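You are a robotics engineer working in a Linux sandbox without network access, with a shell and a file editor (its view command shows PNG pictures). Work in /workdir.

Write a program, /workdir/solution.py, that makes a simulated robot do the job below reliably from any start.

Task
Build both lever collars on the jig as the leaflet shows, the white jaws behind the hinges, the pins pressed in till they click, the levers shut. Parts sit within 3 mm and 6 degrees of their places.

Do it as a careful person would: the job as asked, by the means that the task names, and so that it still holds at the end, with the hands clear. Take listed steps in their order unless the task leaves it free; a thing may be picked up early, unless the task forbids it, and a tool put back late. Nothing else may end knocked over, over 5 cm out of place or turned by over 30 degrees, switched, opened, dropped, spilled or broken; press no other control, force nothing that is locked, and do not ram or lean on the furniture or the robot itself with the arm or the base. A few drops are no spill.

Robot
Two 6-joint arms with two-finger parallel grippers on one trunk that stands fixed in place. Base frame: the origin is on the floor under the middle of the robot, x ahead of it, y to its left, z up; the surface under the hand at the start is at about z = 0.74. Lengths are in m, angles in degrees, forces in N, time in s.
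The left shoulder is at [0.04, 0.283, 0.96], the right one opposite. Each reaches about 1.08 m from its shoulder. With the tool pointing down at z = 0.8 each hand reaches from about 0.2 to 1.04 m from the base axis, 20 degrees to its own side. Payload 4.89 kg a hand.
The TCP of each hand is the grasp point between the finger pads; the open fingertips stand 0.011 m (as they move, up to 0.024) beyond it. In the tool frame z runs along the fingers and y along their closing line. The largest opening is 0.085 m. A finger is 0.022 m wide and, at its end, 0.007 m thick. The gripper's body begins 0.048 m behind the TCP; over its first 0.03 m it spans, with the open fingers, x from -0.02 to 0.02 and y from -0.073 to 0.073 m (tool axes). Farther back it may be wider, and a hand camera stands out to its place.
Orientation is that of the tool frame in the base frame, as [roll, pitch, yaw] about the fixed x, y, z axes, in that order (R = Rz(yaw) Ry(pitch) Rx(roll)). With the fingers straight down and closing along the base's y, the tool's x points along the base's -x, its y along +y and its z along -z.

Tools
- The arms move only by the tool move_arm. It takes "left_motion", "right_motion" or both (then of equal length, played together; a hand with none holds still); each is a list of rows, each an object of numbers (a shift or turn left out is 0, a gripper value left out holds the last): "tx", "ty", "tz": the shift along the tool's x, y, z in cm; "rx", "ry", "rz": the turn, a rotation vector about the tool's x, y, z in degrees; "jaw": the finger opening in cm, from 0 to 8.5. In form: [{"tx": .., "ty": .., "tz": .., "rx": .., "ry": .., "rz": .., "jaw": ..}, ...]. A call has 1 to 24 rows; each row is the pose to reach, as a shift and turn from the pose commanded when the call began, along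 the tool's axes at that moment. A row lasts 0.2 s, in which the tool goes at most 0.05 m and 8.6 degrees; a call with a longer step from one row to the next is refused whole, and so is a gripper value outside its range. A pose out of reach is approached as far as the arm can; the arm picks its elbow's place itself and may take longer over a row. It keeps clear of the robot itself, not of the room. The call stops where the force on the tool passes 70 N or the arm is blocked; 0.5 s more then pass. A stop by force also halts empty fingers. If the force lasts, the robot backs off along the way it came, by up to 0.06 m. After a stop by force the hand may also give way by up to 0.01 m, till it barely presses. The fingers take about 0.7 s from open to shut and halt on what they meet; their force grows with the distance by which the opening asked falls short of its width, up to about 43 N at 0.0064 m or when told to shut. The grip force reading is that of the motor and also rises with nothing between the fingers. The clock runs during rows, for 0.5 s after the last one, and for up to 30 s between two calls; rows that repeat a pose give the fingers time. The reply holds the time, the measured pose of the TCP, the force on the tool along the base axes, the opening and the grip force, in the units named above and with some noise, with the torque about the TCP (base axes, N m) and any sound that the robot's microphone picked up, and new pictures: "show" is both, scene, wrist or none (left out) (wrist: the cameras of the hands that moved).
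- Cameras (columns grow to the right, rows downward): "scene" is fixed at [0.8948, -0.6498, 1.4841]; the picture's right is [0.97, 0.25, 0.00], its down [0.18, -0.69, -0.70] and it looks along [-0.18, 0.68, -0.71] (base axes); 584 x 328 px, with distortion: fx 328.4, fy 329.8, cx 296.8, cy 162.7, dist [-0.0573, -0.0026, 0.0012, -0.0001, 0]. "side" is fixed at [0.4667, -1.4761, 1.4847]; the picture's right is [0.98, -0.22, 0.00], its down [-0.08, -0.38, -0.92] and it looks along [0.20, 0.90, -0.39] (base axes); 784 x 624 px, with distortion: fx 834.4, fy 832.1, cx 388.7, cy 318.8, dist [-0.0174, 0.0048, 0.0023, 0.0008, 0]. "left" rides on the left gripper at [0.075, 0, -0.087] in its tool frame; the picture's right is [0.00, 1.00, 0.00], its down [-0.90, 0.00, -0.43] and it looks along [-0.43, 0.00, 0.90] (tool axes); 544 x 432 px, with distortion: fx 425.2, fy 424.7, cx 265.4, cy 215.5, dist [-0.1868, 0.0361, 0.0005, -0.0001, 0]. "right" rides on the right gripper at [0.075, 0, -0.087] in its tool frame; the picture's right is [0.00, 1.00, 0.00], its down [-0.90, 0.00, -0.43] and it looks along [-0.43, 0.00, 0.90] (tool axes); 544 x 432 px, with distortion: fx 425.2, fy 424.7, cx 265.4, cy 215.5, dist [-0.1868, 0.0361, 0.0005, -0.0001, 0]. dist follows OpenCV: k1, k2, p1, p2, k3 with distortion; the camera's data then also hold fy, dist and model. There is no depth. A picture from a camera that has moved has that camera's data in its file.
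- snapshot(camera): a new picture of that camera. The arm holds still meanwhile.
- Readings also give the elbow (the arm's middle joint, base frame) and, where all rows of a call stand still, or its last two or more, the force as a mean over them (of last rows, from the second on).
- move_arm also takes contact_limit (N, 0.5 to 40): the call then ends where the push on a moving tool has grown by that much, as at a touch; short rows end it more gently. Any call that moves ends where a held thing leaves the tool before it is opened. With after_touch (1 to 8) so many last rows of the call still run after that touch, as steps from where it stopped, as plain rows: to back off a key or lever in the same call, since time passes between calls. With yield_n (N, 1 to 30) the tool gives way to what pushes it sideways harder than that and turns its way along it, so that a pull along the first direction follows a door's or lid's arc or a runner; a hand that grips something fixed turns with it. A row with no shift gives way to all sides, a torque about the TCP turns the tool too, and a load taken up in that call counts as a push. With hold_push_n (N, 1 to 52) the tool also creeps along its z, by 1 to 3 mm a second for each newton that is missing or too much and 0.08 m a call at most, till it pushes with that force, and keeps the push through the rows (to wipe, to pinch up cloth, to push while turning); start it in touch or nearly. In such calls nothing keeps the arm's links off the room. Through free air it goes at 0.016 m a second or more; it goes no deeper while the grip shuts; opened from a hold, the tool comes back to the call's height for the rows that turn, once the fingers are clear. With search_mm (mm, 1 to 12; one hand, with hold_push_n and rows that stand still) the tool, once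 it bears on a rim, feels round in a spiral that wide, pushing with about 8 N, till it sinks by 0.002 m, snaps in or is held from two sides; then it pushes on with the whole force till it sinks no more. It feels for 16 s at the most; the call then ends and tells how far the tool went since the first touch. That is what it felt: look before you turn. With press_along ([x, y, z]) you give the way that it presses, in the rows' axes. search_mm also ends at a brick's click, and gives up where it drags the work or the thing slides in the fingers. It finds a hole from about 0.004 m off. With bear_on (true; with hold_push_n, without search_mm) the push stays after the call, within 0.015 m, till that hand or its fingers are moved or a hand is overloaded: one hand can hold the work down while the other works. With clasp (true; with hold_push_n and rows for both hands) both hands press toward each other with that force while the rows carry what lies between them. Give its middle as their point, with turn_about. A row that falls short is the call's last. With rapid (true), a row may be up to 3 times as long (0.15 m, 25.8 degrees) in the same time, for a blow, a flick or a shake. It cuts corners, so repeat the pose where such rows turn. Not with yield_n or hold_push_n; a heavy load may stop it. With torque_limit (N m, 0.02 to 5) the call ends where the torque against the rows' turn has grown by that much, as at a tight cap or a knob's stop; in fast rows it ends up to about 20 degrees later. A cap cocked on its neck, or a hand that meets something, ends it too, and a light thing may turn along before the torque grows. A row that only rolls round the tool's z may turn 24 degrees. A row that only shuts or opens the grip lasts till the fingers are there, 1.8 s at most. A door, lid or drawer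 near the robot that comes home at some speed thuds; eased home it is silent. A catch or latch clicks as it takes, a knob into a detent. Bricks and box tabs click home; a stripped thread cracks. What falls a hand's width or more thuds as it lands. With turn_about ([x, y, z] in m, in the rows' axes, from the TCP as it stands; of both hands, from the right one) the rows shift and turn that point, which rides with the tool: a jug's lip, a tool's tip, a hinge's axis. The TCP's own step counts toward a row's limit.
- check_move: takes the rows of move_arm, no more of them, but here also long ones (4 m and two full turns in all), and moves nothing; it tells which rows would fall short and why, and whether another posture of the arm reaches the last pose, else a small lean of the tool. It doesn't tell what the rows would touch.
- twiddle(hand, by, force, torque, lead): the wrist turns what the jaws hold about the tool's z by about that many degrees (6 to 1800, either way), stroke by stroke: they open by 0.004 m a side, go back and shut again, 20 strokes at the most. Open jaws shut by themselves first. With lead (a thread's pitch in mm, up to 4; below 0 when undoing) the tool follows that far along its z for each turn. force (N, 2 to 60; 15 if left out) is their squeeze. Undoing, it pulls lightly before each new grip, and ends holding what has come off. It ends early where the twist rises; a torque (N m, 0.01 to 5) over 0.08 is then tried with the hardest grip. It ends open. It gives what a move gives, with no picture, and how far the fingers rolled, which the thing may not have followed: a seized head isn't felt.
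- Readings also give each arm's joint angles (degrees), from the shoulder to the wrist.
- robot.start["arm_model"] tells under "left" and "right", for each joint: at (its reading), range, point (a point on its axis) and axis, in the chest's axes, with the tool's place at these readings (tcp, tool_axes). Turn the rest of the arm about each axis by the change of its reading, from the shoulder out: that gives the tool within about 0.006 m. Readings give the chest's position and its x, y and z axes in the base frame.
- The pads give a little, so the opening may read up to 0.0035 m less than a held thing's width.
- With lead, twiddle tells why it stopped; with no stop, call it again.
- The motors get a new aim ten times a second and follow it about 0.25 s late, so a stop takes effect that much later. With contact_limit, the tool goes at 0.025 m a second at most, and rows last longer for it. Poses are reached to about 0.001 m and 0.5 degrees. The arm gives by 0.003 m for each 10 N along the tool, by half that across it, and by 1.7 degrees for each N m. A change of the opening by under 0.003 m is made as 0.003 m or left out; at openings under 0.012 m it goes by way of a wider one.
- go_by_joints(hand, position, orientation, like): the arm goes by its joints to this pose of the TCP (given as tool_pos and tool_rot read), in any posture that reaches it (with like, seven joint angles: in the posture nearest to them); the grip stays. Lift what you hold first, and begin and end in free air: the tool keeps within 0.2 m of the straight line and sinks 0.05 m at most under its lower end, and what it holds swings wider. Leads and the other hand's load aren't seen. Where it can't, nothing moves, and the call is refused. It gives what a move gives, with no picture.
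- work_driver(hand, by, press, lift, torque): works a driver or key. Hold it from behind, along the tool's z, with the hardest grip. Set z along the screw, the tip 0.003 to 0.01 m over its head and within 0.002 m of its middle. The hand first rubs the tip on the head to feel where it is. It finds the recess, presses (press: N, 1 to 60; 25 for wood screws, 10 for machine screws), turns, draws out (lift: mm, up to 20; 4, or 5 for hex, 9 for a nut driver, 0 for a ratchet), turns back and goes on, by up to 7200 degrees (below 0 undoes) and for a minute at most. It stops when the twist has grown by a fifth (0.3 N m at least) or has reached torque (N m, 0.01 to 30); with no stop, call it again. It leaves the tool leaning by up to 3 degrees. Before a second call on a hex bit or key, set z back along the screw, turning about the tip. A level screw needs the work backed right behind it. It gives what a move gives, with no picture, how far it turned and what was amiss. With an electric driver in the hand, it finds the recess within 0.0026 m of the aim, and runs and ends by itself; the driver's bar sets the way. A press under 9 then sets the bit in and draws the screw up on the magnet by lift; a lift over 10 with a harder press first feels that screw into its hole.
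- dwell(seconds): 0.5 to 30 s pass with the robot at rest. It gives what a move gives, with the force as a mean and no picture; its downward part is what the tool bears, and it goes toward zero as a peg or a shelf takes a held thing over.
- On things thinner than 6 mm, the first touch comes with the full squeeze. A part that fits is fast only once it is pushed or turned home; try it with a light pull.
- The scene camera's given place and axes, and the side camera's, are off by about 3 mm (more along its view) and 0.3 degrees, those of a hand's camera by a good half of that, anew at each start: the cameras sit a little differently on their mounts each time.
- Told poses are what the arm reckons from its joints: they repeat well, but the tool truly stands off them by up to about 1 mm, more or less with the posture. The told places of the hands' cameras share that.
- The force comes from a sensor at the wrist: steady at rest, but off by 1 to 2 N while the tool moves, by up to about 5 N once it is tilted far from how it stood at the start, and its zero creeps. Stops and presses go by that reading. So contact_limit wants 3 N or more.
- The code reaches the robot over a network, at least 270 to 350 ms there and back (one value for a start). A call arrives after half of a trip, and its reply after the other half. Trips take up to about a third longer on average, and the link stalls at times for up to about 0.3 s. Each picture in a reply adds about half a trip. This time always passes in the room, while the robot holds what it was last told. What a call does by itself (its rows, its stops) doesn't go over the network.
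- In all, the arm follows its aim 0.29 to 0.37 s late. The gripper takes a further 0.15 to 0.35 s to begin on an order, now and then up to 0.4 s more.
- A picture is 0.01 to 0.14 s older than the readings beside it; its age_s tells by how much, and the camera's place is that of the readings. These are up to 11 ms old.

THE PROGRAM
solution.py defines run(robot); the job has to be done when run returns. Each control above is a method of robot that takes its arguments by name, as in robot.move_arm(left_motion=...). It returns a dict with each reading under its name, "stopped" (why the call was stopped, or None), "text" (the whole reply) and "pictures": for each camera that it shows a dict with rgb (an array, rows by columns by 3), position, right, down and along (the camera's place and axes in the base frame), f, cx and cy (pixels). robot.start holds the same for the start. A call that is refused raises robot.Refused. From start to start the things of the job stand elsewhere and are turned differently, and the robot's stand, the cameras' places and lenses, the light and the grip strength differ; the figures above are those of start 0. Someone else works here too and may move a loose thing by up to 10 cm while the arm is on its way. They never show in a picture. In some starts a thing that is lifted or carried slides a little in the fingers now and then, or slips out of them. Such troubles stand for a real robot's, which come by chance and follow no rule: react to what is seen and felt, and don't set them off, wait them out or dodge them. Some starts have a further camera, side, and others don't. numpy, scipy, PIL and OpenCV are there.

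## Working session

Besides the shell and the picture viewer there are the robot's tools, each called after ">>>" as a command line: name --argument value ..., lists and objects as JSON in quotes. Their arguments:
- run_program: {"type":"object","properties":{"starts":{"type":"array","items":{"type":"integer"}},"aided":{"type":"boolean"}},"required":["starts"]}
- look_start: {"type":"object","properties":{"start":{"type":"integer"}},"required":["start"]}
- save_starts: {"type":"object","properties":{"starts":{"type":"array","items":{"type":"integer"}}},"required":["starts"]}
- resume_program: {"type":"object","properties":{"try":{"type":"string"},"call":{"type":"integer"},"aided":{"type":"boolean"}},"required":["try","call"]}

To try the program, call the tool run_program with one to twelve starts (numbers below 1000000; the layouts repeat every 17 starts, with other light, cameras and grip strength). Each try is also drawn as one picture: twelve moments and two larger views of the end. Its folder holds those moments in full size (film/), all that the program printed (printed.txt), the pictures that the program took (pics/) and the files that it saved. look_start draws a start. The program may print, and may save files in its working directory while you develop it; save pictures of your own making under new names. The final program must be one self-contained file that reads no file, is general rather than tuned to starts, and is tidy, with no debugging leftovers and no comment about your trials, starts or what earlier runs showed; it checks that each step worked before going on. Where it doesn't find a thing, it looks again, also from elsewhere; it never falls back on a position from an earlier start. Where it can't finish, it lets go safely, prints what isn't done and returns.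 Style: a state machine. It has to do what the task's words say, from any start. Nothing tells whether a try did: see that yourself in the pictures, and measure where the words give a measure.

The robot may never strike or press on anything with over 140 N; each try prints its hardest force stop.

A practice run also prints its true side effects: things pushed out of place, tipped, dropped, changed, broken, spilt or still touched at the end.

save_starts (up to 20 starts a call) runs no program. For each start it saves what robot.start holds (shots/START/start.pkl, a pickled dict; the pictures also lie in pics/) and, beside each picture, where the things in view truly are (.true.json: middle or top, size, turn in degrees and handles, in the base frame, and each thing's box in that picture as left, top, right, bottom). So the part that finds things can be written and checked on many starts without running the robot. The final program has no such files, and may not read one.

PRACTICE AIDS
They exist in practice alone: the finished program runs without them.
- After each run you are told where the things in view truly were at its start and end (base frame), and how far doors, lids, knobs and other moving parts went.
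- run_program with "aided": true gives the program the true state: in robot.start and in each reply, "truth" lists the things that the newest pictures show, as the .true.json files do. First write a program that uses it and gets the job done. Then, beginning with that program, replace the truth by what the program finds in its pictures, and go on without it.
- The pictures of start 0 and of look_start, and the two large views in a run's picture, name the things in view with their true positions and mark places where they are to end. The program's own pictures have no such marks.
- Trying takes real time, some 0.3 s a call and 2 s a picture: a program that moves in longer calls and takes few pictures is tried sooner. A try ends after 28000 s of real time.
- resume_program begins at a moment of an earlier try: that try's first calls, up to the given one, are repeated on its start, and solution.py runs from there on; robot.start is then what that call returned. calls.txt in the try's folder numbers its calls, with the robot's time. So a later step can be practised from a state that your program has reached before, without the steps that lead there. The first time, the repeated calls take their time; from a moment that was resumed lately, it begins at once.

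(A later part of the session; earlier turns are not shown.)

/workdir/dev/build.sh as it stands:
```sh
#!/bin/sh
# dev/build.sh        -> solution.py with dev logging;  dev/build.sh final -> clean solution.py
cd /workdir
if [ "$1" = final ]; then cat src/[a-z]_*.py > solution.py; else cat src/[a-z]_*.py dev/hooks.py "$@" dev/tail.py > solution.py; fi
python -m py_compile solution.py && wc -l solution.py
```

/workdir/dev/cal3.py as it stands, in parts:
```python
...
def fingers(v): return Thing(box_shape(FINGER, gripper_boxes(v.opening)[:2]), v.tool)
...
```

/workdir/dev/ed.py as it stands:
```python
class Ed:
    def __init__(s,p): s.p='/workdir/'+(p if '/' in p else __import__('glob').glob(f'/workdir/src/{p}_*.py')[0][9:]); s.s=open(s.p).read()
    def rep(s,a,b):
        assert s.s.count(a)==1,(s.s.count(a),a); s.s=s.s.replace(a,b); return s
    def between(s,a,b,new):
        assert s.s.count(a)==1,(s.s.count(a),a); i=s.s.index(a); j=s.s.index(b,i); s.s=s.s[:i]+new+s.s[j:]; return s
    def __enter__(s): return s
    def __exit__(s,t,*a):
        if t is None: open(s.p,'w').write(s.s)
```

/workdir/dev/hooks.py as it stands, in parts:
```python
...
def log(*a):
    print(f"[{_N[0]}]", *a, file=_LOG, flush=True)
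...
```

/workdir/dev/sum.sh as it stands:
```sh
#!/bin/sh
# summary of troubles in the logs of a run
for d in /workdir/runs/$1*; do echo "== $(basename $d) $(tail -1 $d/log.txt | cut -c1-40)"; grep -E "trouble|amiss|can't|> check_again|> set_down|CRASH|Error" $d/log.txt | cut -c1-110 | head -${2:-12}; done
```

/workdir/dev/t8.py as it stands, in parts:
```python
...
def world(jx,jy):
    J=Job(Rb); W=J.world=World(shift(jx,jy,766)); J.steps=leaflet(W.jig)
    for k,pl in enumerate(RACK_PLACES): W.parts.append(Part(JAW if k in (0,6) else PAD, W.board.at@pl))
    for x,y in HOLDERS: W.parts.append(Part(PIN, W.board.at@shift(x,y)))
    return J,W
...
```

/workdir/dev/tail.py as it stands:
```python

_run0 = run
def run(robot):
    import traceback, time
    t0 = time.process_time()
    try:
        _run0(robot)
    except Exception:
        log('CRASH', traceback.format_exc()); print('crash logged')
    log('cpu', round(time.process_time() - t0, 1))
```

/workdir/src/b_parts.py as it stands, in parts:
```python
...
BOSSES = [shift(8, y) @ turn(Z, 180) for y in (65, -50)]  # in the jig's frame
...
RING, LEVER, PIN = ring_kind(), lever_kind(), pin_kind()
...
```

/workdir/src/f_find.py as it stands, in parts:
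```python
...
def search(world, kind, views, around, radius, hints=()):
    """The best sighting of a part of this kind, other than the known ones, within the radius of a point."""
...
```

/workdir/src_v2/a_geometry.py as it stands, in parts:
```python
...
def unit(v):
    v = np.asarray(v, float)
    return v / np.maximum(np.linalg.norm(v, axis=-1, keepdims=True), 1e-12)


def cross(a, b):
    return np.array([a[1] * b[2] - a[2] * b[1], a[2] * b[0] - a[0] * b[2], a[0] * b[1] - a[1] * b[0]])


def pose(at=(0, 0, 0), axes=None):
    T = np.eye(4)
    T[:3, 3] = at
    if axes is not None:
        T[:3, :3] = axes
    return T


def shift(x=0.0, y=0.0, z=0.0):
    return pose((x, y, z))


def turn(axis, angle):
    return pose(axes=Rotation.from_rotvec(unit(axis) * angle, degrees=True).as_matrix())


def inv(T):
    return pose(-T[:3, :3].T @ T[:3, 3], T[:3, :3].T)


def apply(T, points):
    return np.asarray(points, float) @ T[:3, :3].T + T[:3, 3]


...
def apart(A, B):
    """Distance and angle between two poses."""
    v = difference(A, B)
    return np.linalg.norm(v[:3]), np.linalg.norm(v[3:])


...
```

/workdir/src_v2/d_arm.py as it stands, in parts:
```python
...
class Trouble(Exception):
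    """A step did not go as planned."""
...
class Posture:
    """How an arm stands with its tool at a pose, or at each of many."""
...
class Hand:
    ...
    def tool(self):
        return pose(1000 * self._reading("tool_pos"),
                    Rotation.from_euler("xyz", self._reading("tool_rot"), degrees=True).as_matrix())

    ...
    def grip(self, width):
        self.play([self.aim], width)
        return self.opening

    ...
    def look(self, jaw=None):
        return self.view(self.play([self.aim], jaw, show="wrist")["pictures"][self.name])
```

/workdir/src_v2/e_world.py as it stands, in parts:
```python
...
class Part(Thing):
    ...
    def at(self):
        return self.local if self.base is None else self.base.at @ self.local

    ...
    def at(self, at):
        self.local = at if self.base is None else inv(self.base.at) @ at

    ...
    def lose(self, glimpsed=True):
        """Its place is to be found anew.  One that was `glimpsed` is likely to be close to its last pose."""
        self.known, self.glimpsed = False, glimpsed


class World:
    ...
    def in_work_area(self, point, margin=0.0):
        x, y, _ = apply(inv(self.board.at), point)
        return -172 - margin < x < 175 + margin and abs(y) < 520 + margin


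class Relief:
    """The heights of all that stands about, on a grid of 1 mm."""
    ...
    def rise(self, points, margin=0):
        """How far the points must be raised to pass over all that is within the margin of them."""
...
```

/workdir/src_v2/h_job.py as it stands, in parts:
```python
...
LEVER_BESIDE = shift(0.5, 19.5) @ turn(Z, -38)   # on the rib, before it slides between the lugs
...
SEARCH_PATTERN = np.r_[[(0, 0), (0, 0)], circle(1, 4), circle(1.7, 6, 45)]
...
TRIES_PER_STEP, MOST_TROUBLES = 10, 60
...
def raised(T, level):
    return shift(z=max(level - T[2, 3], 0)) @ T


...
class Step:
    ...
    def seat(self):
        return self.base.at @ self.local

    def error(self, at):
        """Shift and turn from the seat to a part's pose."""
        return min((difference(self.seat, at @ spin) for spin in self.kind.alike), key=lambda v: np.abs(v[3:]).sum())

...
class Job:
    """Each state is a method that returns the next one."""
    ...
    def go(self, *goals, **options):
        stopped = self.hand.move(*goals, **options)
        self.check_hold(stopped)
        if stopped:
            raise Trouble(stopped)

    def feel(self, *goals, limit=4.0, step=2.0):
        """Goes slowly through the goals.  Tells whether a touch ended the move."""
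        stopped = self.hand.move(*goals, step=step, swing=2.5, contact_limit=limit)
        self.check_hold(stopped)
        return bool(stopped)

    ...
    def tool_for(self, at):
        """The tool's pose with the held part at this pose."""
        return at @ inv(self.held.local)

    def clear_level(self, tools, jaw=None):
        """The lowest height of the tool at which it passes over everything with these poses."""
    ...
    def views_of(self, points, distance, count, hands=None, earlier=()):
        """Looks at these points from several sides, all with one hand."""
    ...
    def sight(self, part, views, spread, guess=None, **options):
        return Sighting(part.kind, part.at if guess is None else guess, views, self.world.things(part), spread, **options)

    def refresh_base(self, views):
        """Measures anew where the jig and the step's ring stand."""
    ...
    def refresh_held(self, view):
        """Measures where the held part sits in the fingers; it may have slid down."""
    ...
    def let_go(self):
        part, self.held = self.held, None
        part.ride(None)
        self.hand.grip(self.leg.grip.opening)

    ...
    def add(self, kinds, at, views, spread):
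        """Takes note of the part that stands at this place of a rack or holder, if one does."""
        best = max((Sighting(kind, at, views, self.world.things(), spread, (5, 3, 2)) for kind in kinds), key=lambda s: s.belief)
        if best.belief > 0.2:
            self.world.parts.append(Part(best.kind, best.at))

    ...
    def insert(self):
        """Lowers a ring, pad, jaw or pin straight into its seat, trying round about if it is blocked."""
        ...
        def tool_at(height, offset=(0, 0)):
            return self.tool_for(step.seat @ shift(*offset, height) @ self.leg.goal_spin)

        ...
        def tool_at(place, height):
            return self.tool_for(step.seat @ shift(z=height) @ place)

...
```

```bash
cd /workdir
python - <<'EOF'
import sys; sys.path.insert(0,'/workdir/dev')
from ed import Ed
with Ed('h') as e:
    e.rep("PIN: (35, 25, 17, 1.3)}", "PIN: (35, 23.5, 17, 1.3)}")
    e.rep("""        return np.hypot(*v[:2]) < 2.4 and abs(v[5]) < 3
""", """        return np.hypot(*v[:2]) < 2 and abs(v[5]) < 1.8

    def doubt(self):
        \"\"\"The steps on which this one builds are to be checked again.\"\"\"
        for earlier in self.after:
            earlier.done = False
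""")
    e.between('''    def travel(self, goal, jaw=None):''', '''        if level > goal[2, 3] + 0.5:''', '''    def way_round(self, goal):
        """The stops by which a small held part passes beside the open rings instead of over them."""
        part, jig = self.held, self.world.jig.at
        start, end = (apply(inv(jig) @ T @ part.local, part.kind.middle)[:2] for T in (self.hand.aim, goal))
        axes = np.array(BOSSES)[:, :2, 3]
        gaps = np.linalg.norm(np.linspace(start, end, 60)[:, None] - axes, axis=-1)
        if np.all(gaps.min(0) > np.minimum(gaps[[0, -1]].min(0) - 3, 45)):
            return []
        for lane in sorted(axes[0, 0] + np.array([-LANE, LANE]), key=lambda x: abs(x - end[0]) + 0.1 * abs(x - start[0])):
            ys = np.clip((start[1], end[1]), axes[1, 1] - LANE, axes[0, 1] + LANE)
            stops = [pose(jig[:3, :2] @ ((lane, y) - end)) @ goal for y in ys]
            if np.all(Posture(self.hand, shift(z=25) @ np.array(stops)).strain < 4):
                return stops
        return []

    def travel(self, goal, jaw=None):
        """Rises as far as needed, crosses over, and comes down to the goal."""
        hand = self.hand
        stops = (self.way_round(goal) if self.held and self.held.kind is not RING else []) + [goal]
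        way = [T for A, B in zip([hand.aim] + stops, stops) for T in hand.between(A, B, 10, 4)]
        level = self.clear_level([hand.aim] + way, jaw) if self.world else 950
        if level > hand.aim[2, 3] + 1:
            self.go(raised(hand.aim, level), step=25)
        for remaining in (stops, [goal], [goal]):
            self.go(*[raised(T, level) for T in remaining], jaw=jaw, step=30 if self.held else 45)
            if apart(hand.aim, raised(goal, level))[0] < 1.5:
                break
''')
    e.rep("TRIES_PER_STEP, MOST_TROUBLES = 10, 60\n", "LANE = 62.0                                      # from the rings' axes to where parts are carried past\nTRIES_PER_STEP, MOST_TROUBLES = 10, 60\n")
    e.between('''    def refresh_held(self, view):''', '''    def let_go(self):''', '''    def refresh_held(self, view):
        """Measures where the held part sits in the fingers, in which it may have slid."""
        part = self.held
        level = unit(cross(self.hand.tool[:3, 1], Z))
        turned = np.linalg.norm(cross(self.hand.tool[2, :3], self.picked_at[2, :3]))

        def fit(along, down, slide=0.0, reaches=(6, 3, 2)):
            spread = (along + turned, 0.3, down, 0.2, along - 0.2 + turned, 1.0 if part.kind is LEVER else 0.3)
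            return self.sight(part, [view], spread, shift(z=-slide) @ part.at, reaches=reaches,
                              axes=np.c_[level, cross(Z, level), Z])

        if part.kind is PIN:
            best = fit(0.5, 0.1)
        elif part.kind is LEVER:
            firm, slid = fit(0.5, 0.6), fit(2.5, 0.8, reaches=(14, 9, 6, 3, 2))
            best = slid if slid.belief > firm.belief and apart(slid.at, part.at)[0] > 2 else firm
        else:
            best = max((fit(0.5, 2, slide) for slide in (0, 3.5, 7)), key=lambda s: s.belief - 0.008 * apart(s.at, part.at)[0])
        if best.belief > 0.25:
            part.at = best.at

    def stand_on(self, height):
        """The held part has touched down on something at this height over its seat."""
        self.held.at = shift(z=height - self.step.error(self.held.at)[2]) @ self.held.at

''')
    e.rep('''        for centre in [last, last] + [p for p in around + board if world.in_work_area(p)]:
            try:
                views = self.views_of(centre, far, 2, earlier=earlier[-2:])
''', '''        for centre, distance in [(last, far), (last, 0.75 * far)] + [(p, far) for p in around + board if world.in_work_area(p)]:
            try:
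                views = self.views_of(centre, distance, 2, earlier=earlier[-2:])
''')
    e.rep("search(world, kind, views, centre, 0.5 * far)", "search(world, kind, views, centre, 0.5 * distance)")
    e.rep("search(self.world, part.kind, views, part.middle, 25)", "search(self.world, part.kind, views, part.middle, 25, [part.at])")
    e.between('''        touched = self.feel(pose(up * over) @ tool, limit=5, step=5) or''', '''        if abs(hand.grip(0) - leg.grip.width) > 3:''', '''        low = leg.grip.opening < 25 and Relief(self.world, part).rise(apply(tool, leg.grip.gripper.fingers)) > -1.5
        touched = (self.feel(pose(up * over) @ tool, limit=5, step=5)
                   or self.feel(pose(up * -3.5 * low) @ tool, step=1.5 if low else 3))
        if touched and apart(hand.tool, tool)[0] < 2.5 + low:
            self.go(shift(z=0.4 if low else 0.7) @ hand.tool)
        elif touched:
            part.lose()
            raise Trouble(f"the fingers met something on the way to the {part.kind.name}")
''')
    e.rep('''        part.at = part.at @ leg.spin
        self.held, self.picked_at''', '''        part.at = shift(z=(hand.tool[2, 3] - tool[2, 3]) * (low and touched)) @ part.at @ leg.spin
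        self.held, self.picked_at''')
    e.rep('''        if part is self.step.part:
            return self.align
        return self.set_down''', '''        if part is self.step.part:
            return self.align
        if part.kind is PIN and part.at[2, 2] > 0.8:
            self.go(pose(15 * part.at[:3, 2]) @ hand.aim, step=8)
        return self.set_down''')
    e.rep("self.feel(self.tool_for(shift(z=-4) @ via), limit=3.5, step=1.5)", "self.feel(self.tool_for(shift(z=-6) @ via), limit=3.5, step=1.5)")
    e.between('''        self.travel(tool_at(mouth + 12))''', '''        if touched and part.kind is RING:''', '''        self.travel(tool_at(mouth + 12))
        if part.kind is PIN:    # a touch on the ring's top tells how far the point reaches
            self.go(tool_at(mouth + 7, BESIDE_HOLE), step=8)
            if self.feel(tool_at(mouth - 7, BESIDE_HOLE), limit=3.5, step=1.2):
                self.stand_on(mouth)
            self.go(tool_at(mouth + 4, BESIDE_HOLE), tool_at(mouth + 12), step=8)
        for attempt, offset in enumerate(pitch * SEARCH_PATTERN):
            if attempt in (0, 1, 6):
                view = self.hand.look()
                self.refresh_base([view])
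                self.refresh_held(view)
            self.go(tool_at(mouth + 4, offset), step=8)
            touched = self.feel(tool_at(release, offset), limit=5)
            if touched and part.kind is PIN and inside < step.error(part.at)[2] < mouth - 3:
                self.feel(tool_at(release, offset), limit=9)
            height = step.error(part.at)[2]
            if height < inside:
                break
            if touched and -3 < height - mouth < 6 and part.kind is not PIN:
                self.stand_on(mouth)
            self.go(tool_at(mouth + 4, offset), step=8)
        else:
            step.doubt()
            raise Trouble(f"the {part.kind.name} doesn't go in")
''')
    e.rep("SEARCH_PATTERN = ", "BESIDE_HOLE = (-10.5, 0)                         # on the ring's top, from the hinge\nSEARCH_PATTERN = ")
    e.rep('''            if self.feel(tool_at(LEVER_BESIDE, -3.5), limit=3.5, step=0.8):
                part.at = shift(z=-step.error(part.at)[2]) @ part.at
''', '''            if self.feel(tool_at(LEVER_BESIDE, -4.5), limit=3.5, step=0.8):
                self.stand_on(0)
''')
    e.rep('''                step.part, step.done = None, False
''', '''                step.part, step.done = None, False
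                step.doubt()
''')
EOF
sed -n '/def slide_in/,/def align/p' src/h_job.py; grep -n "feel True err\|feel False err" runs/016_start*/log.txt | awk '/slide_in/{print}' | head; for s in 53 54 56 57 58 59 60 62 63 65 66 67; do awk -v s=$s '/> slide_in/{p=1} /> align/{p=0} /> recover/{p=0} p && /feel/{print s, $0}' runs/016_start$s/log.txt | cut -c1-110; done | head -70
```

```text
    def slide_in(self):
        """Stands a lever's barrel on the rib, which is as high as the lower lug, and slides it between the lugs."""
        step, part = self.step, self.held

        def tool_at(place, height):
            return self.tool_for(step.seat @ shift(z=height) @ place)

        outside = shift(8, 6) @ LEVER_BESIDE
        way = [LEVER_BESIDE @ nudge(t * difference(LEVER_BESIDE, LEVER_OPEN)) for t in np.linspace(0, 1, 4)]
        self.travel(tool_at(outside, 6))
        for gap in SLIDE_GAPS:
            view = self.hand.look()
            self.refresh_base([view])
            self.refresh_held(view)
            self.go(tool_at(outside, 4.5), tool_at(LEVER_BESIDE, 4.5), step=5)
            if self.feel(tool_at(LEVER_BESIDE, -4.5), limit=3.5, step=0.8):
                self.stand_on(0)
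                self.go(tool_at(LEVER_BESIDE, gap))
                path = [tool_at(place, gap) for place in way]
                self.feel(*path[1:], limit=3.5)
                self.refresh_base([self.hand.look()])
                if np.hypot(*step.error(part.at)[:2]) < 4:
                    return self.align
                self.feel(path[0], limit=6)
            self.go(tool_at(outside, 6), step=5)
        raise Trouble("the lever doesn't go between the lugs")

    def align(self):
53 [296]     feel True err [  0.8  19.9   0.5   0.1   0.1 -37.9] F[-0.1  1.   1.2]
53 [298]     feel False err [ -0.4  -0.    0.5   0.1  -0.2 -11.9] F[-0.6 -0.3  0. ]
53 [315]     feel True err [  0.6  19.4   0.2  -0.1  -0.  -37.8] F[0.  0.4 0.4]
53 [317]     feel False err [ -0.3  -0.4   0.1   0.1  -0.1 -12.1] F[-0.1  0.6 -0.4]
54 [283]     feel True err [  0.5  19.8   0.9  -0.2  -0.1 -38.1] F[-1.2 -0.2  1.4]
54 [285]     feel False err [ -0.1  -0.2  -0.2   0.3   0.2 -12. ] F[-0.7 -0.5  0.6]
54 [301]     feel True err [  0.3  19.4   0.3  -0.2  -0.1 -37.9] F[-0.5 -0.8  1.5]
54 [303]     feel False err [  0.2  -0.4   0.1   0.4   0.2 -12.2] F[-1.  -1.   0.9]
56 [302]     feel True err [  0.7  19.3   1.2  -0.3  -0.1 -38. ] F[ 1.3 -0.8  1.3]
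56 [304]     feel False err [ -0.2   0.2  -0.1   0.3  -0.  -12. ] F[ 1.3 -0.5 -0.4]
56 [337]     feel True err [  0.2  19.5  -0.4  -0.2  -0.  -38.1] F[ 0.  -0.2  0. ]
56 [339]     feel False err [  0.7  -0.3   0.2   0.2  -0.  -11.9] F[-0.4  0.1  0.2]
57 [288]     feel True err [ -0.1  20.1   1.   -0.1   0.3 -38.4] F[0.1 0.  0.7]
57 [290]     feel False err [  0.5  -0.3  -0.    0.2  -0.2 -11.8] F[ 0.   0.3 -0.1]
57 [307]     feel True err [  0.4  19.4   1.   -0.2  -0.1 -37.9] F[0.4 0.1 0.6]
57 [309]     feel False err [ -0.2  -0.3  -0.2   0.4  -0.1 -12.3] F[ 0.  -0.2 -0.1]
58 [368]     feel True err [  0.7  19.4   0.4  -0.2  -0.1 -38. ] F[-0.6 -1.   1.1]
58 [370]     feel False err [ -0.    0.2  -0.2   0.4   0.1 -12. ] F[-0.6 -1.  -0.2]
58 [425]     feel True err [  0.3  20.    0.2  -0.3   0.2 -37.8] F[ 0.1 -0.8  1.4]
58 [427]     feel False err [ -0.3  -0.2  -0.1   0.4  -0.1 -12.3] F[-0.8 -0.7 -0.3]
59 [293]     feel True err [  0.7  19.5   0.6  -0.2  -0.1 -37.7] F[ 0.2 -0.4  0.2]
59 [295]     feel False err [ -0.6  -0.1   0.1   0.5   0.1 -12.2] F[ 0.  -0.8  0. ]
59 [317]     feel True err [  0.6  19.9   0.7  -0.   -0.1 -38.3] F[ 0.3 -0.4  1.6]
59 [319]     feel False err [ -0.3  -0.    0.3   0.2  -0.1 -11.7] F[ 0.6 -0.8 -0.1]
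60 [287]     feel False err [  0.7  19.1  -3.6   0.   -0.3 -38.2] F[ 0.  -0.8  0.2]
60 [291]     feel False err [  0.2  19.5  -2.1  -0.2   0.1 -38. ] F[-0.2 -1.6  2.5]
60 [295]     feel True err [  0.1  19.4   0.9   0.2   0.  -38. ] F[-0.3 -0.9  1. ]
60 [297]     feel False err [  1.    0.1  -0.   -0.2  -0.1 -11.9] F[-0.3 -1.1 -0.1]
60 [315]     feel True err [  0.3  19.8   0.2  -0.1   0.3 -38. ] F[-0.5 -1.8  1.1]
60 [317]     feel False err [ -0.3  -0.2  -0.1   0.3  -0.3 -12.2] F[-0.4 -1.4  0.9]
62 [290]     feel True err [  0.7  18.9   0.8  -0.3  -0.1 -38. ] F[-1.3 -1.3  0.4]
62 [292]     feel False err [ -0.3   0.7  -0.    0.5  -0.1 -12.1] F[-0.6 -1.4 -0.9]
62 [310]     feel True err [  0.7  19.6   0.7  -0.1   0.  -37.8] F[ 0.4 -0.9  0. ]
62 [312]     feel False err [ -0.4  -0.6   1.   -0.3  -0.2 -12.5] F[ 0.3 -0.3 -1.5]
63 [286]     feel True err [  0.4  19.6   1.4  -0.5  -0.1 -38. ] F[ 1.1 -0.7  0.4]
63 [288]     feel False err [ -0.4  -0.   -0.2   0.4   0.1 -12. ] F[ 0.1 -0.5  0. ]
63 [322]     feel True err [  0.7  19.2   2.    0.1  -0.  -37.8] F[0.8 0.  0.7]
63 [324]     feel False err [  0.2   0.3   0.5  -0.   -0.1 -12.1] F[ 0.8 -0.4  0.6]
65 [346]     feel True err [  0.1  19.4  -0.9  -0.2  -0.1 -38.1] F[0.  0.1 1.1]
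65 [348]     feel False err [  1.1  -0.1  -0.4   0.3  -0.  -12.1] F[-0.3  0.2  0.1]
65 [408]     feel False err [  0.2  19.1  -3.2  -0.4  -0.1 -37.9] F[-0.4  0.   0.9]
65 [412]     feel False err [  0.5  19.4  -3.3   0.    0.2 -37.8] F[-0.1  0.4  0.4]
65 [416]     feel False err [  0.   19.7  -3.8   0.1   0.1 -38. ] F[0.  0.1 0.8]
65 [420]     feel False err [  0.8  19.7  -1.9  -0.2  -0.3 -38. ] F[ 0.3 -0.9  3.3]
65 [424]     feel True err [  0.5  18.9  -1.2   0.1   0.1 -38.1] F[ 0.3 -0.1  1.3]
65 [426]     feel False err [  0.1   0.4   1.2  -0.2   0.1 -11.9] F[-0.1  0.  -0.1]
66 [311]     feel True err [  0.6  19.6   1.   -0.2  -0.2 -38. ] F[ 0.9 -0.1  0.5]
66 [313]     feel False err [ -0.5  -0.5   0.8   0.    0.3 -11.8] F[ 0.5  0.3 -0.1]
66 [358]     feel True err [ -0.2  19.3   0.6  -0.5  -0.1 -38.1] F[ 0.1 -0.9  2.9]
66 [361]     feel False err [ -0.1   0.1  -0.5   0.4  -0.1 -12.1] F[-0.8 -1.6  2.6]
67 [339]     feel True err [  0.3  19.7   1.2   0.   -0.1 -38.2] F[ 0.1 -0.6  1.2]
67 [341]     feel False err [ -0.3  -0.5  -0.3   0.3  -0.1 -12. ] F[-0.8  0.   0.4]
67 [358]     feel True err [  0.1  19.4  -0.2   0.2   0.  -37.8] F[-0.9  0.1  1.1]
67 [360]     feel False err [  0.3   0.    0.8  -0.1  -0.2 -12.3] F[-0.3 -0.7  0. ]
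```

```bash
cd /workdir && python - <<'EOF'
import sys; sys.path.insert(0,'/workdir/dev')
from ed import Ed
with Ed('h') as e:
    e.rep("tool_at(LEVER_BESIDE, -4.5)", "tool_at(LEVER_BESIDE, -8)")
    e.rep("            if touched and -3 < height - mouth < 6 and part.kind is not PIN:", "            if touched and (0 if part.kind is PIN else -3) < height - mouth < 6:")
EOF
dev/build.sh && python -m pyflakes solution.py 2>/dev/null | head
```

```text
2134 solution.py
```

>>> run_program --starts '[80]' --aided true

```text
start 80: the program ran to its end; ended at 1018 s after 428 calls; force stops 0; side effects: none; picture: runs/017_start80/film.png
truly, at the start (base frame, m): collar ring middle [0.747, 0.07, 0.77], turned 180.0 degrees; clamp jaw middle [0.729, -0.29, 0.767], turned 0.0 degrees; rubber pad middle [0.729, -0.34, 0.767], turned 0.0 degrees; rubber pad middle [0.729, -0.39, 0.767], turned 0.0 degrees; rubber pad middle [0.729, -0.44, 0.767], turned 0.0 degrees; cam lever middle [0.86, 0.075, 0.764], turned -125.0 degrees; collar ring middle [0.698, 0.181, 0.77], turned -61.0 degrees; clamp jaw middle [0.789, -0.39, 0.767], turned 0.0 degrees; rubber pad middle [0.789, -0.44, 0.767], turned 0.0 degrees; rubber pad middle [0.789, -0.29, 0.767], turned 0.0 degrees; rubber pad middle [0.789, -0.34, 0.767], turned 0.0 degrees; cam lever middle [0.886, 0.221, 0.764], turned 150.0 degrees; hinge pin middle [0.865, -0.32, 0.774], turned -90.0 degrees; hinge pin middle [0.876, -0.403, 0.757], turned -32.0 degrees; collar jig middle [0.777, -0.12, 0.762], turned -90.0 degrees; collar board middle [0.815, -0.12, 0.761], turned -90.0 degrees
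truly, at the end (base frame, m): collar ring middle [0.776, -0.055, 0.784], turned -179.0 degrees; clamp jaw middle [0.756, -0.056, 0.786], turned -179.0 degrees; rubber pad middle [0.784, -0.027, 0.786], turned 91.0 degrees; rubber pad middle [0.814, -0.17, 0.786], turned 0.0 degrees; rubber pad middle [0.785, -0.142, 0.786], turned 90.0 degrees; cam lever middle [0.753, -0.195, 0.784], turned -180.0 degrees; collar ring middle [0.777, -0.17, 0.784], turned -180.0 degrees; clamp jaw middle [0.757, -0.17, 0.786], turned -180.0 degrees; rubber pad middle [0.785, -0.198, 0.786], turned -90.0 degrees; rubber pad middle [0.813, -0.055, 0.786], turned 1.0 degrees; rubber pad middle [0.785, -0.084, 0.786], turned -90.0 degrees; cam lever middle [0.753, -0.081, 0.784], turned -179.0 degrees; hinge pin middle [0.738, -0.056, 0.789], turned 166.0 degrees; hinge pin middle [0.739, -0.17, 0.789], turned -134.0 degrees; collar jig middle [0.777, -0.12, 0.762], turned -90.0 degrees
both collars are built
```

```bash
cd /workdir && dev/sum.sh 017; awk '/## step: pin/{p=1} /## step: shut/{p=0} p' runs/017_start80/log.txt | grep -E "feel|sight pin\*|measure pin|leg |>" | cut -c1-170; awk '/> slide_in/{p=1} /> check/{p=0} p && /feel|lever\*/' runs/017_start80/log.txt | cut -c1-150; awk '/> inspect/{p=1} p && /measure/' runs/017_start80/log.txt | cut -c1-120
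```

```text
== 017_start80 [428] cpu 167.2
[297] > set_down t705
[333] ## trouble: the fingers missed the pin
[326] > plan t770
[326]   leg right cost 1.0 grip 0 part [ 865.2 -320.2  752.3] y0.0 t0.0 lean 0 roll 32 via None cpu 0.5
[326] > approach t770
[328] > pick t777
[333] > recover t789
[334] > locate t791
[340] > plan t807
[340]   leg right cost 1.0 grip 0 part [ 864.7 -321.6  752.3] y0.0 t1.9 lean 2 roll 32 via None cpu 0.4
[340] > approach t807
[342] > pick t812
[347] > insert t824
[353]     feel True err [-10.7   0.1  34.7  -0.1   0.    0. ] F[ 0.3 -0.4 -0.2]
[355]     sight pin* b0.43 e0.61 c0.84 n47 d[ 0.1 -0.5  0.  -0. ] T:[-0.6 -0.4 -0.2] yaw -60.4 tilt 0/1
[357]     feel True err [-0.3  0.5 21.5  0.   0.   0. ] F[ 0.7 -0.9 -0.7]
[358] > check t847
[360]   measure pin of ring 1: True err [ 0.1  0.1 21.5 -0.5  0.1 -0. ]
[360] > press t850
[363]     feel touched, short by [ 0.4  0.1 24.7] F[-0.2 -0.4  0. ]
[367] > plan t866
[367]   leg right cost 8.5 grip 0 part [ 888.9 -385.4  755.2] y-126.5 t84.3 lean 46 roll 71 via None cpu 0.1
[367] > approach t866
[372] > pick t877
[375]     feel touched, short by [ 0.1 -0.6  2. ] F[-0.9 -0.7  1.7]
[377] > insert t889
[383]     feel True err [-10.8   0.2  35.4  -0.1   0.1  -0.2] F[ 0.2 -2.   1.2]
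[385]     sight pin* b0.54 e0.57 c0.98 n34 d[ 0.4 -1.2  0.  -0. ] T:[-0.2 -0.6  0.1] yaw -119.6 tilt 0/2
[387]     feel True err [-0.2  0.2 19.8 -0.1  0.1  0.2] F[ 0.5 -1.6 -0.1]
[388] > check t913
[390]   measure pin of ring 2: True err [ 0.4 -0.3 12.4  0.   0.7 -0. ]
[390] > press t917
[393]     feel touched, short by [ 1.  -0.1 20.7] F[ 0.2  0.  -0.5]
[277]     sight lever* b0.66 e0.84 c0.88 n252 d[ 0.2  0.9  1.6 -0.2] T:[0.  0.5 1.5] yaw -0.5 tilt 0/0
[277]     sight lever* b0.66 e0.85 c0.88 n251 d[ 0.2  0.9  1.8 -0.2] T:[0.  0.5 1.6] yaw -0.5 tilt 0/0
[279]     feel True err [  0.4  19.    1.1  -0.   -0.  -38.1] F[-0.3 -0.1  0.8]
[281]     feel False err [ -0.4   0.2   0.1   0.   -0.1 -12. ] F[-0.7  0.2  0. ]
[283]     feel False err [ -0.5   0.4  -0.    0.   -0.1 -12. ] F[-0.7  0.3  0. ]
[285]     feel False err [ -0.5   0.4   0.1   0.   -0.1 -12. ] F[-0.8  0.4 -0.4]
[287]     feel False err [ -0.5   0.4   0.1   0.   -0.1 -12. ] F[-1.   0.4 -0.1]
[318]     sight lever* b0.76 e0.81 c0.97 n212 d[-0.   0.1  0.4 -0.3] T:[-0.3 -0.5  1.1] yaw -0.3 tilt 1/1
[318]     sight lever* b0.74 e0.80 c0.96 n213 d[ 0.   0.1  0.8 -0.3] T:[-0.3 -0.5  1.6] yaw -0.4 tilt 1/1
[320]     feel True err [  0.5  19.7   0.4  -0.2  -0.1 -38. ] F[ 0.1 -0.5  0.9]
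[322]     feel False err [ -0.1  -0.1   0.5   0.2   0.1 -11.8] F[ 0.6 -1.3  0.3]
[421]   measure ring 1: True err [ 0.2 -0.6  0.   0.   0.   0.7]
[421]   measure jaw in ring 1: True err [-0.  0.  0.  0.  0. -0.]
[421]   measure pad 1 in ring 1: True err [-0.  0.  0.  0.  0. -0.]
[421]   measure pad 2 in ring 1: True err [-0.  0.  0.  0.  0. -0.]
[421]   measure pad 3 in ring 1: True err [-0.  0.  0.  0.  0. -0.]
[421]   measure pin of ring 1: True err [ 0.1  0.1  0.7  0.1 -0.1  0. ]
[421]   measure shutting the lever of ring 1: True err [0.6 0.6 0.  0.  0.  0.4]
[427]   measure ring 2: True err [-0.3  0.1  0.   0.   0.   0.3]
[427]   measure jaw in ring 2: True err [-0.  0.  0.  0.  0. -0.]
[427]   measure pad 1 in ring 2: True err [-0.  0.  0.  0.  0. -0.]
[427]   measure pad 2 in ring 2: True err [-0.  0.  0.  0.  0. -0.]
[427]   measure pad 3 in ring 2: True err [-0.  0.  0.  0.  0. -0.]
[427]   measure pin of ring 2: True err [ 0.1 -0.1  0.2  0.1 -0.   0. ]
[427]   measure shutting the lever of ring 2: True err [ 0.6  0.1  0.   0.   0.  -0.2]
```

View /workdir/runs/017_start80/film.png

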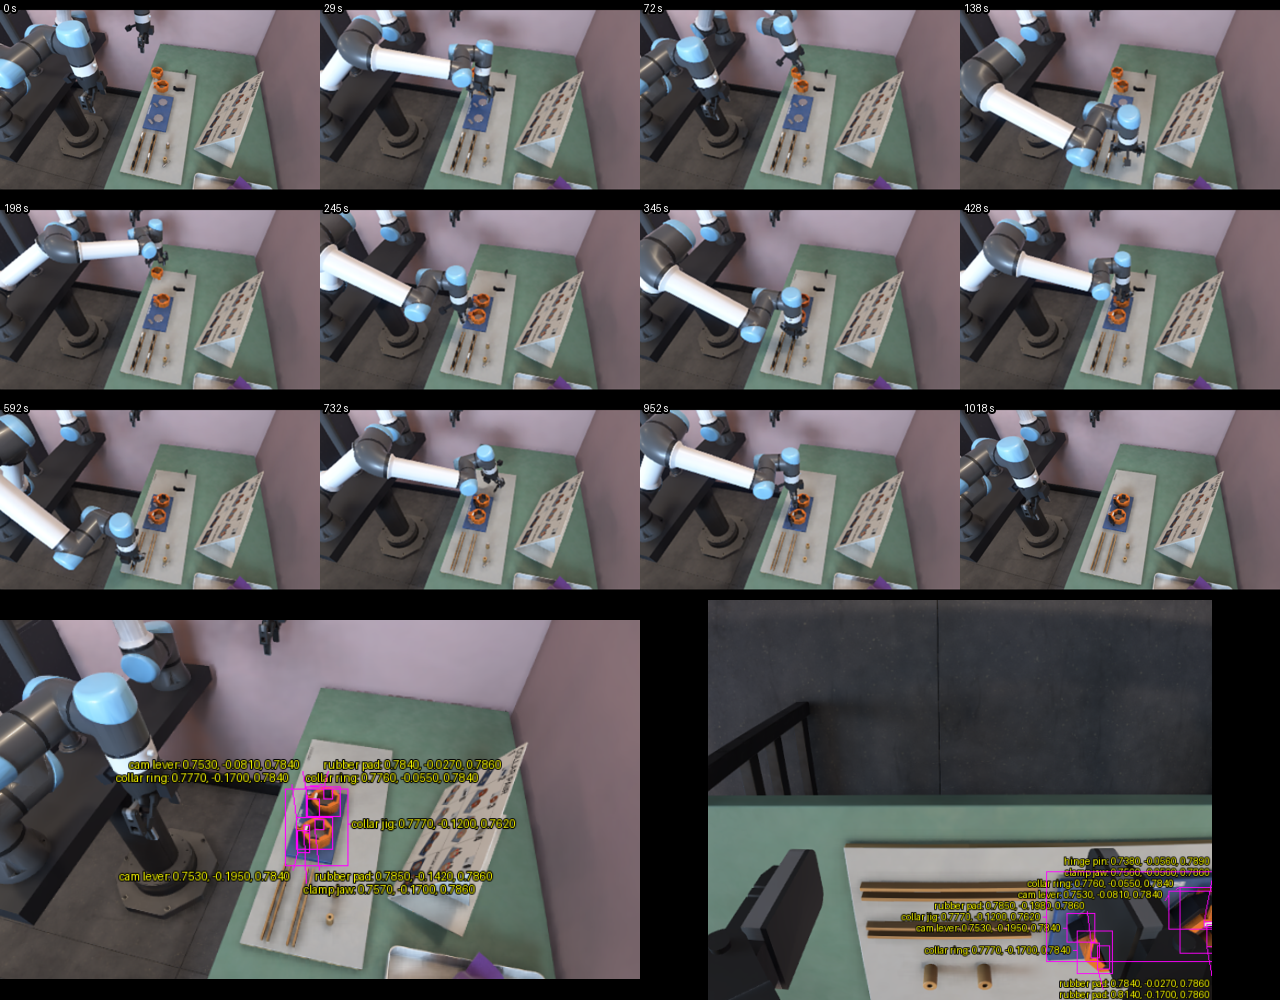

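```bash
cd /workdir && grep -E "^\[(32[6-9]|33[0-4]|34[2-7])\]" runs/017_start80/trace.txt | cut -c1-170; grep -E "^\[(32[6-9]|33[0-9]|34[0-2])\]" runs/017_start80/log.txt | cut -c1-170; echo; grep -E "^\[(37[2-9])\]" runs/016_start67/trace.txt | cut -c1-170;  grep -E "^\[(36[6-9]|37[0-9]|38[0-5])\]" runs/016_start67/log.txt | cut -c1-170
```

```text
[326] t770.5 r1 p[ 761.5 -232.   850.1] r[179.5, -20.2, 113.1] F[0.4, -1.6, -0.1] w85.3 {'show': 'wrist'}  
[327] t775.9 r16 p[ 865.2 -319.8  857.1] r[180.0, 0.0, -149.9] F[0.0, -0.5, -0.5] w85.3   
[328] t777.1 r1 p[ 865.2 -319.8  857.4] r[180.0, 0.1, -150.0] F[0.2, -0.1, -0.3] w85.3 {'show': 'wrist'}  
[329] t779.3 r1 p[ 864.2 -320.   857. ] r[180.0, 0.1, -150.0] F[0.1, -0.4, -0.5] w20.0   
[330] t781.8 r7 p[ 864.4 -320.4  825.1] r[180.0, 0.1, -150.0] F[-0.2, 0.1, -0.1] w20.0 {'contact_limit': 5}  
[331] t785.6 r14 p[ 864.2 -320.6  804.2] r[180.0, 0.1, -150.0] F[0.3, 0.0, -0.7] w20.0 {'contact_limit': 4.0}  
[332] t787.4 r1 p[ 864.3 -320.7  804.3] r[180.0, 0.1, -150.0] F[0.8, -1.0, -0.3] w17.2   
[333] t789.3 r1 p[ 864.2 -319.8  804. ] r[180.0, 0.1, -150.0] F[-0.1, -0.3, -0.4] w20.0   
[334] t790.6 r1 p[ 864.  -319.7  815.7] r[180.0, 0.1, -150.0] F[0.3, -0.3, -0.8] w20.0   
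[342] t812.1 r1 p[ 864.9 -319.5  857.4] r[-178.3, -1.1, -150.2] F[0.4, -0.1, -0.6] w85.3 {'show': 'wrist'}  
[343] t814.3 r1 p[ 864.4 -318.4  857.5] r[-178.4, -1.1, -149.8] F[0.7, 0.0, -0.3] w20.0   
[344] t816.7 r7 p[ 864.5 -319.3  825.1] r[-178.4, -1.1, -149.8] F[0.1, -0.3, -0.4] w20.0 {'contact_limit': 5}  
[345] t820.7 r15 p[ 864.3 -319.4  804. ] r[-178.4, -1.1, -149.8] F[0.6, -0.5, -0.8] w20.0 {'contact_limit': 4.0}  
[346] t822.4 r1 p[ 864.6 -319.1  806.7] r[-178.5, -1.0, -149.7] F[-1.5, 0.6, 4.8] w12.0   
[347] t823.8 r2 p[ 864.6 -318.8  819.2] r[-178.4, -1.1, -149.8] F[0.0, -0.2, -0.4] w12.0   
[326]     sight jig b0.87 e0.87 c0.61 n219 d[-0.1 -0.2  0.4 -0. ] T:[ 0.1 -0.9 -0.2] yaw 89.8 tilt 0/0
[326]     sight ring b0.69 e0.85 c0.90 n492 d[-0.   0.1  1.   0.1] T:[ 0.6 -0.8  1. ] yaw 0.1 tilt 0/0
[326]     sight lever b0.85 e0.93 c0.96 n103 d[ 0.   0.1 -0.5 -0.1] T:[ 0.1 -0.4 -0.3] yaw 0.1 tilt 0/0
[326]   measure lever of ring 2: True err [ -0.1  -0.5  -0.    0.    0.  -12. ]
[326] ## step: pin of ring 1
[326] > plan t770
[326]   leg right cost 1.0 grip 0 part [ 865.2 -320.2  752.3] y0.0 t0.0 lean 0 roll 32 via None cpu 0.5
[326] > approach t770
[328]     sight pin b0.65 e0.65 c1.00 n28 d[-0.5  0.3  0.  -0. ] T:[-0.3  0.   0.4] yaw 90.0 tilt 0/0
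[328] > pick t777
[333] ## trouble: the fingers missed the pin
[333] > recover t789
[334] > locate t791
[340]   search pin at [ 864.7 -320.   774.4] cpu 0.3 b0.68 [ 864.7 -321.6  752.3] y0.0 t1.9 T:[-0.2 -0.8  0.3] yaw 90.0 tilt 2/0
[340] ## step: pin of ring 1
[340] > plan t807
[340]   leg right cost 1.0 grip 0 part [ 864.7 -321.6  752.3] y0.0 t1.9 lean 2 roll 32 via None cpu 0.4
[340] > approach t807
[342]     sight pin b0.68 e0.68 c1.00 n28 d[-0.3  0.   0.  -0. ] T:[-0.5 -0.8  0.4] yaw 90.0 tilt 2/0
[342] > pick t812

[372] t936.6 r1 p[ 744.3 -190.4  828.6] r[179.9, -38.4, -37.0] F[0.2, -1.1, -0.6] w19.6   
[373] t939.0 r7 p[ 744.4 -190.3  794.8] r[179.9, -38.4, -37.0] F[0.1, -0.9, -0.5] w19.6 {'contact_limit': 5}  
[374] t941.3 r6 p[ 744.4 -190.5  778.9] r[179.9, -38.4, -37.0] F[-0.4, -1.1, -0.2] w19.6 {'contact_limit': 4.0}  
[375] t943.1 r1 p[ 744.  -190.2  779.6] r[179.9, -38.4, -37.0] F[-1.0, -1.0, 1.8] w0.0   
[376] t944.7 r1 p[ 743.8 -190.4  778.6] r[179.9, -38.4, -37.0] F[0.3, -1.1, 0.1] w20.0   
[377] t946.4 r3 p[ 744.2 -190.2  807.6] r[179.8, -38.4, -37.0] F[-0.1, -1.2, -0.7] w20.0   
[378] t947.8 r1 p[ 744.  -190.2  815.8] r[179.9, -38.5, -37.0] F[0.4, -1.5, -0.3] w20.0   
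[379] t950.1 r6 p[ 758.2 -199.8  831.3] r[-179.9, 0.5, -40.2] F[0.1, -0.5, -0.9] w85.1   
[366]     sight jig b0.80 e0.80 c0.83 n193 d[0.3 0.2 0.3 0. ] T:[ 0.7 -0.1  0.5] yaw 90.0 tilt 0/0
[366]     sight ring b0.84 e0.92 c0.95 n452 d[-0.  -0.2  0.6  0. ] T:[1.1 0.2 1.5] yaw 0.4 tilt 0/0
[366]     sight lever b0.85 e0.90 c0.97 n119 d[ 0.5 -0.2 -0.8 -0.1] T:[ 0.4 -0.6  0.5] yaw -0.4 tilt 0/0
[366]   measure lever of ring 2: True err [ -0.7   0.4   0.    0.    0.  -11.9]
[366] ## step: pin of ring 1
[366] > plan t921
[366]   leg right cost 8.7 grip 0 part [ 784.3 -222.4  754.4] y138.5 t84.3 lean 38 roll 127 via None cpu 0.2
[366] > approach t921
[371]     sight pin b0.37 e0.38 c1.00 n56 d[1.1 1.  0.  4.3] T:[-0.1 -1.2 -0.3] yaw 55.8 tilt 84/84
[371] > pick t934
[376] ## trouble: the fingers missed the pin
[376] > recover t945
[377] > locate t946
[385]   search pin at [ 767.9 -208.2  756.7] cpu 1.5 b0.60 [ 751.3 -193.1  755. ] y-23.5 t84.3 T:[-0.6  0.2  0.2] yaw -90.5 tilt 84/84
[385] ## step: pin of ring 1
[385] > plan t966
[385]   leg right cost 8.2 grip 0 part [ 777.2 -302.1  754.7] y87.8 t84.3 lean 22 roll 78 via None cpu 4.0
[385] > approach t966
```

```bash
cd /workdir && python - <<'EOF'
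import sys; sys.path.insert(0,'/workdir/dev')
from ed import Ed
with Ed('h') as e:
    e.rep('''        over = max(top - apply(tool, leg.grip.gripper.fingers).dot(up).min() + 4, 8)
''','''        fingers = apply(tool, leg.grip.gripper.fingers)
        over = max(top - fingers.dot(up).min() + 4, 8)
        low = leg.grip.opening < 25 and np.min(fingers[:, 2] - self.world.level(fingers)) < 1.5    # then the ground is felt for
''')
    e.rep('''        low = leg.grip.opening < 25 and Relief(self.world, part).rise(apply(tool, leg.grip.gripper.fingers)) > -1.5
''','')
EOF
cat > dev/x_paths.py <<'EOF'

# ---- test of rarely used paths: wrong belief about the jig; ring seated with a turned goal, then put right ----
_DONE = set()
_choose0 = Job.choose
def _choose(self):
    r = _choose0(self)
    if self.step and self.step.name == "pad 1 in ring 2" and "jig" not in _DONE:
        _DONE.add("jig"); log("TEST: belief about the jig is shifted")
        self.world.jig.at = self.world.jig.at @ shift(25, -45) @ turn(Z, 10)
    return r
Job.choose = _choose
_inspect1 = Job.inspect
def _inspect(self):
    for k, angle in enumerate((3.5, -3.5)):
        self.steps[k].local = BOSSES[k] @ turn(Z, angle * (self.inspections == 0))
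    log("TEST: inspection", self.inspections)
    return _inspect1(self)
Job.inspect = _inspect
EOF
dev/build.sh dev/x_paths.py
```

```text
2153 solution.py
```

>>> run_program --starts '[70]' --aided true

```text
start 70: the program ran to its end; ended at 1239 s after 523 calls; force stops 0; side effects: none; picture: runs/018_start70/film.png
truly, at the start (base frame, m): collar ring middle [0.661, 0.16, 0.77], turned 14.0 degrees; clamp jaw middle [0.629, -0.24, 0.767], turned 0.0 degrees; rubber pad middle [0.629, -0.29, 0.767], turned 0.0 degrees; rubber pad middle [0.629, -0.34, 0.767], turned 0.0 degrees; rubber pad middle [0.629, -0.39, 0.767], turned 0.0 degrees; cam lever middle [0.785, 0.105, 0.764], turned -64.0 degrees; collar ring middle [0.598, 0.282, 0.77], turned 85.0 degrees; clamp jaw middle [0.689, -0.34, 0.767], turned 0.0 degrees; rubber pad middle [0.689, -0.39, 0.767], turned 0.0 degrees; rubber pad middle [0.689, -0.24, 0.767], turned 0.0 degrees; rubber pad middle [0.689, -0.29, 0.767], turned 0.0 degrees; cam lever middle [0.77, 0.255, 0.764], turned 143.0 degrees; hinge pin middle [0.765, -0.27, 0.774], turned -90.0 degrees; hinge pin middle [0.765, -0.34, 0.774], turned -90.0 degrees; collar jig middle [0.677, -0.07, 0.762], turned -90.0 degrees; collar board middle [0.715, -0.07, 0.761], turned -90.0 degrees
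truly, at the end (base frame, m): collar ring middle [0.677, -0.004, 0.784], turned -180.0 degrees; clamp jaw middle [0.657, -0.005, 0.786], turned -179.0 degrees; rubber pad middle [0.685, 0.024, 0.786], turned 91.0 degrees; rubber pad middle [0.714, -0.119, 0.786], turned 0.0 degrees; rubber pad middle [0.686, -0.091, 0.786], turned 90.0 degrees; cam lever middle [0.653, -0.03, 0.784], turned 179.0 degrees; collar ring middle [0.677, -0.12, 0.784], turned 180.0 degrees; clamp jaw middle [0.657, -0.12, 0.786], turned 180.0 degrees; rubber pad middle [0.685, -0.148, 0.786], turned -90.0 degrees; rubber pad middle [0.714, -0.004, 0.786], turned 0.0 degrees; rubber pad middle [0.685, -0.033, 0.786], turned -90.0 degrees; cam lever middle [0.653, -0.144, 0.784], turned 179.0 degrees; hinge pin middle [0.639, -0.005, 0.789], turned 165.0 degrees; hinge pin middle [0.639, -0.12, 0.789], turned 165.0 degrees; collar jig middle [0.677, -0.07, 0.762], turned -90.0 degrees; collar board middle [0.715, -0.07, 0.761], turned -90.0 degrees
both collars are built
```

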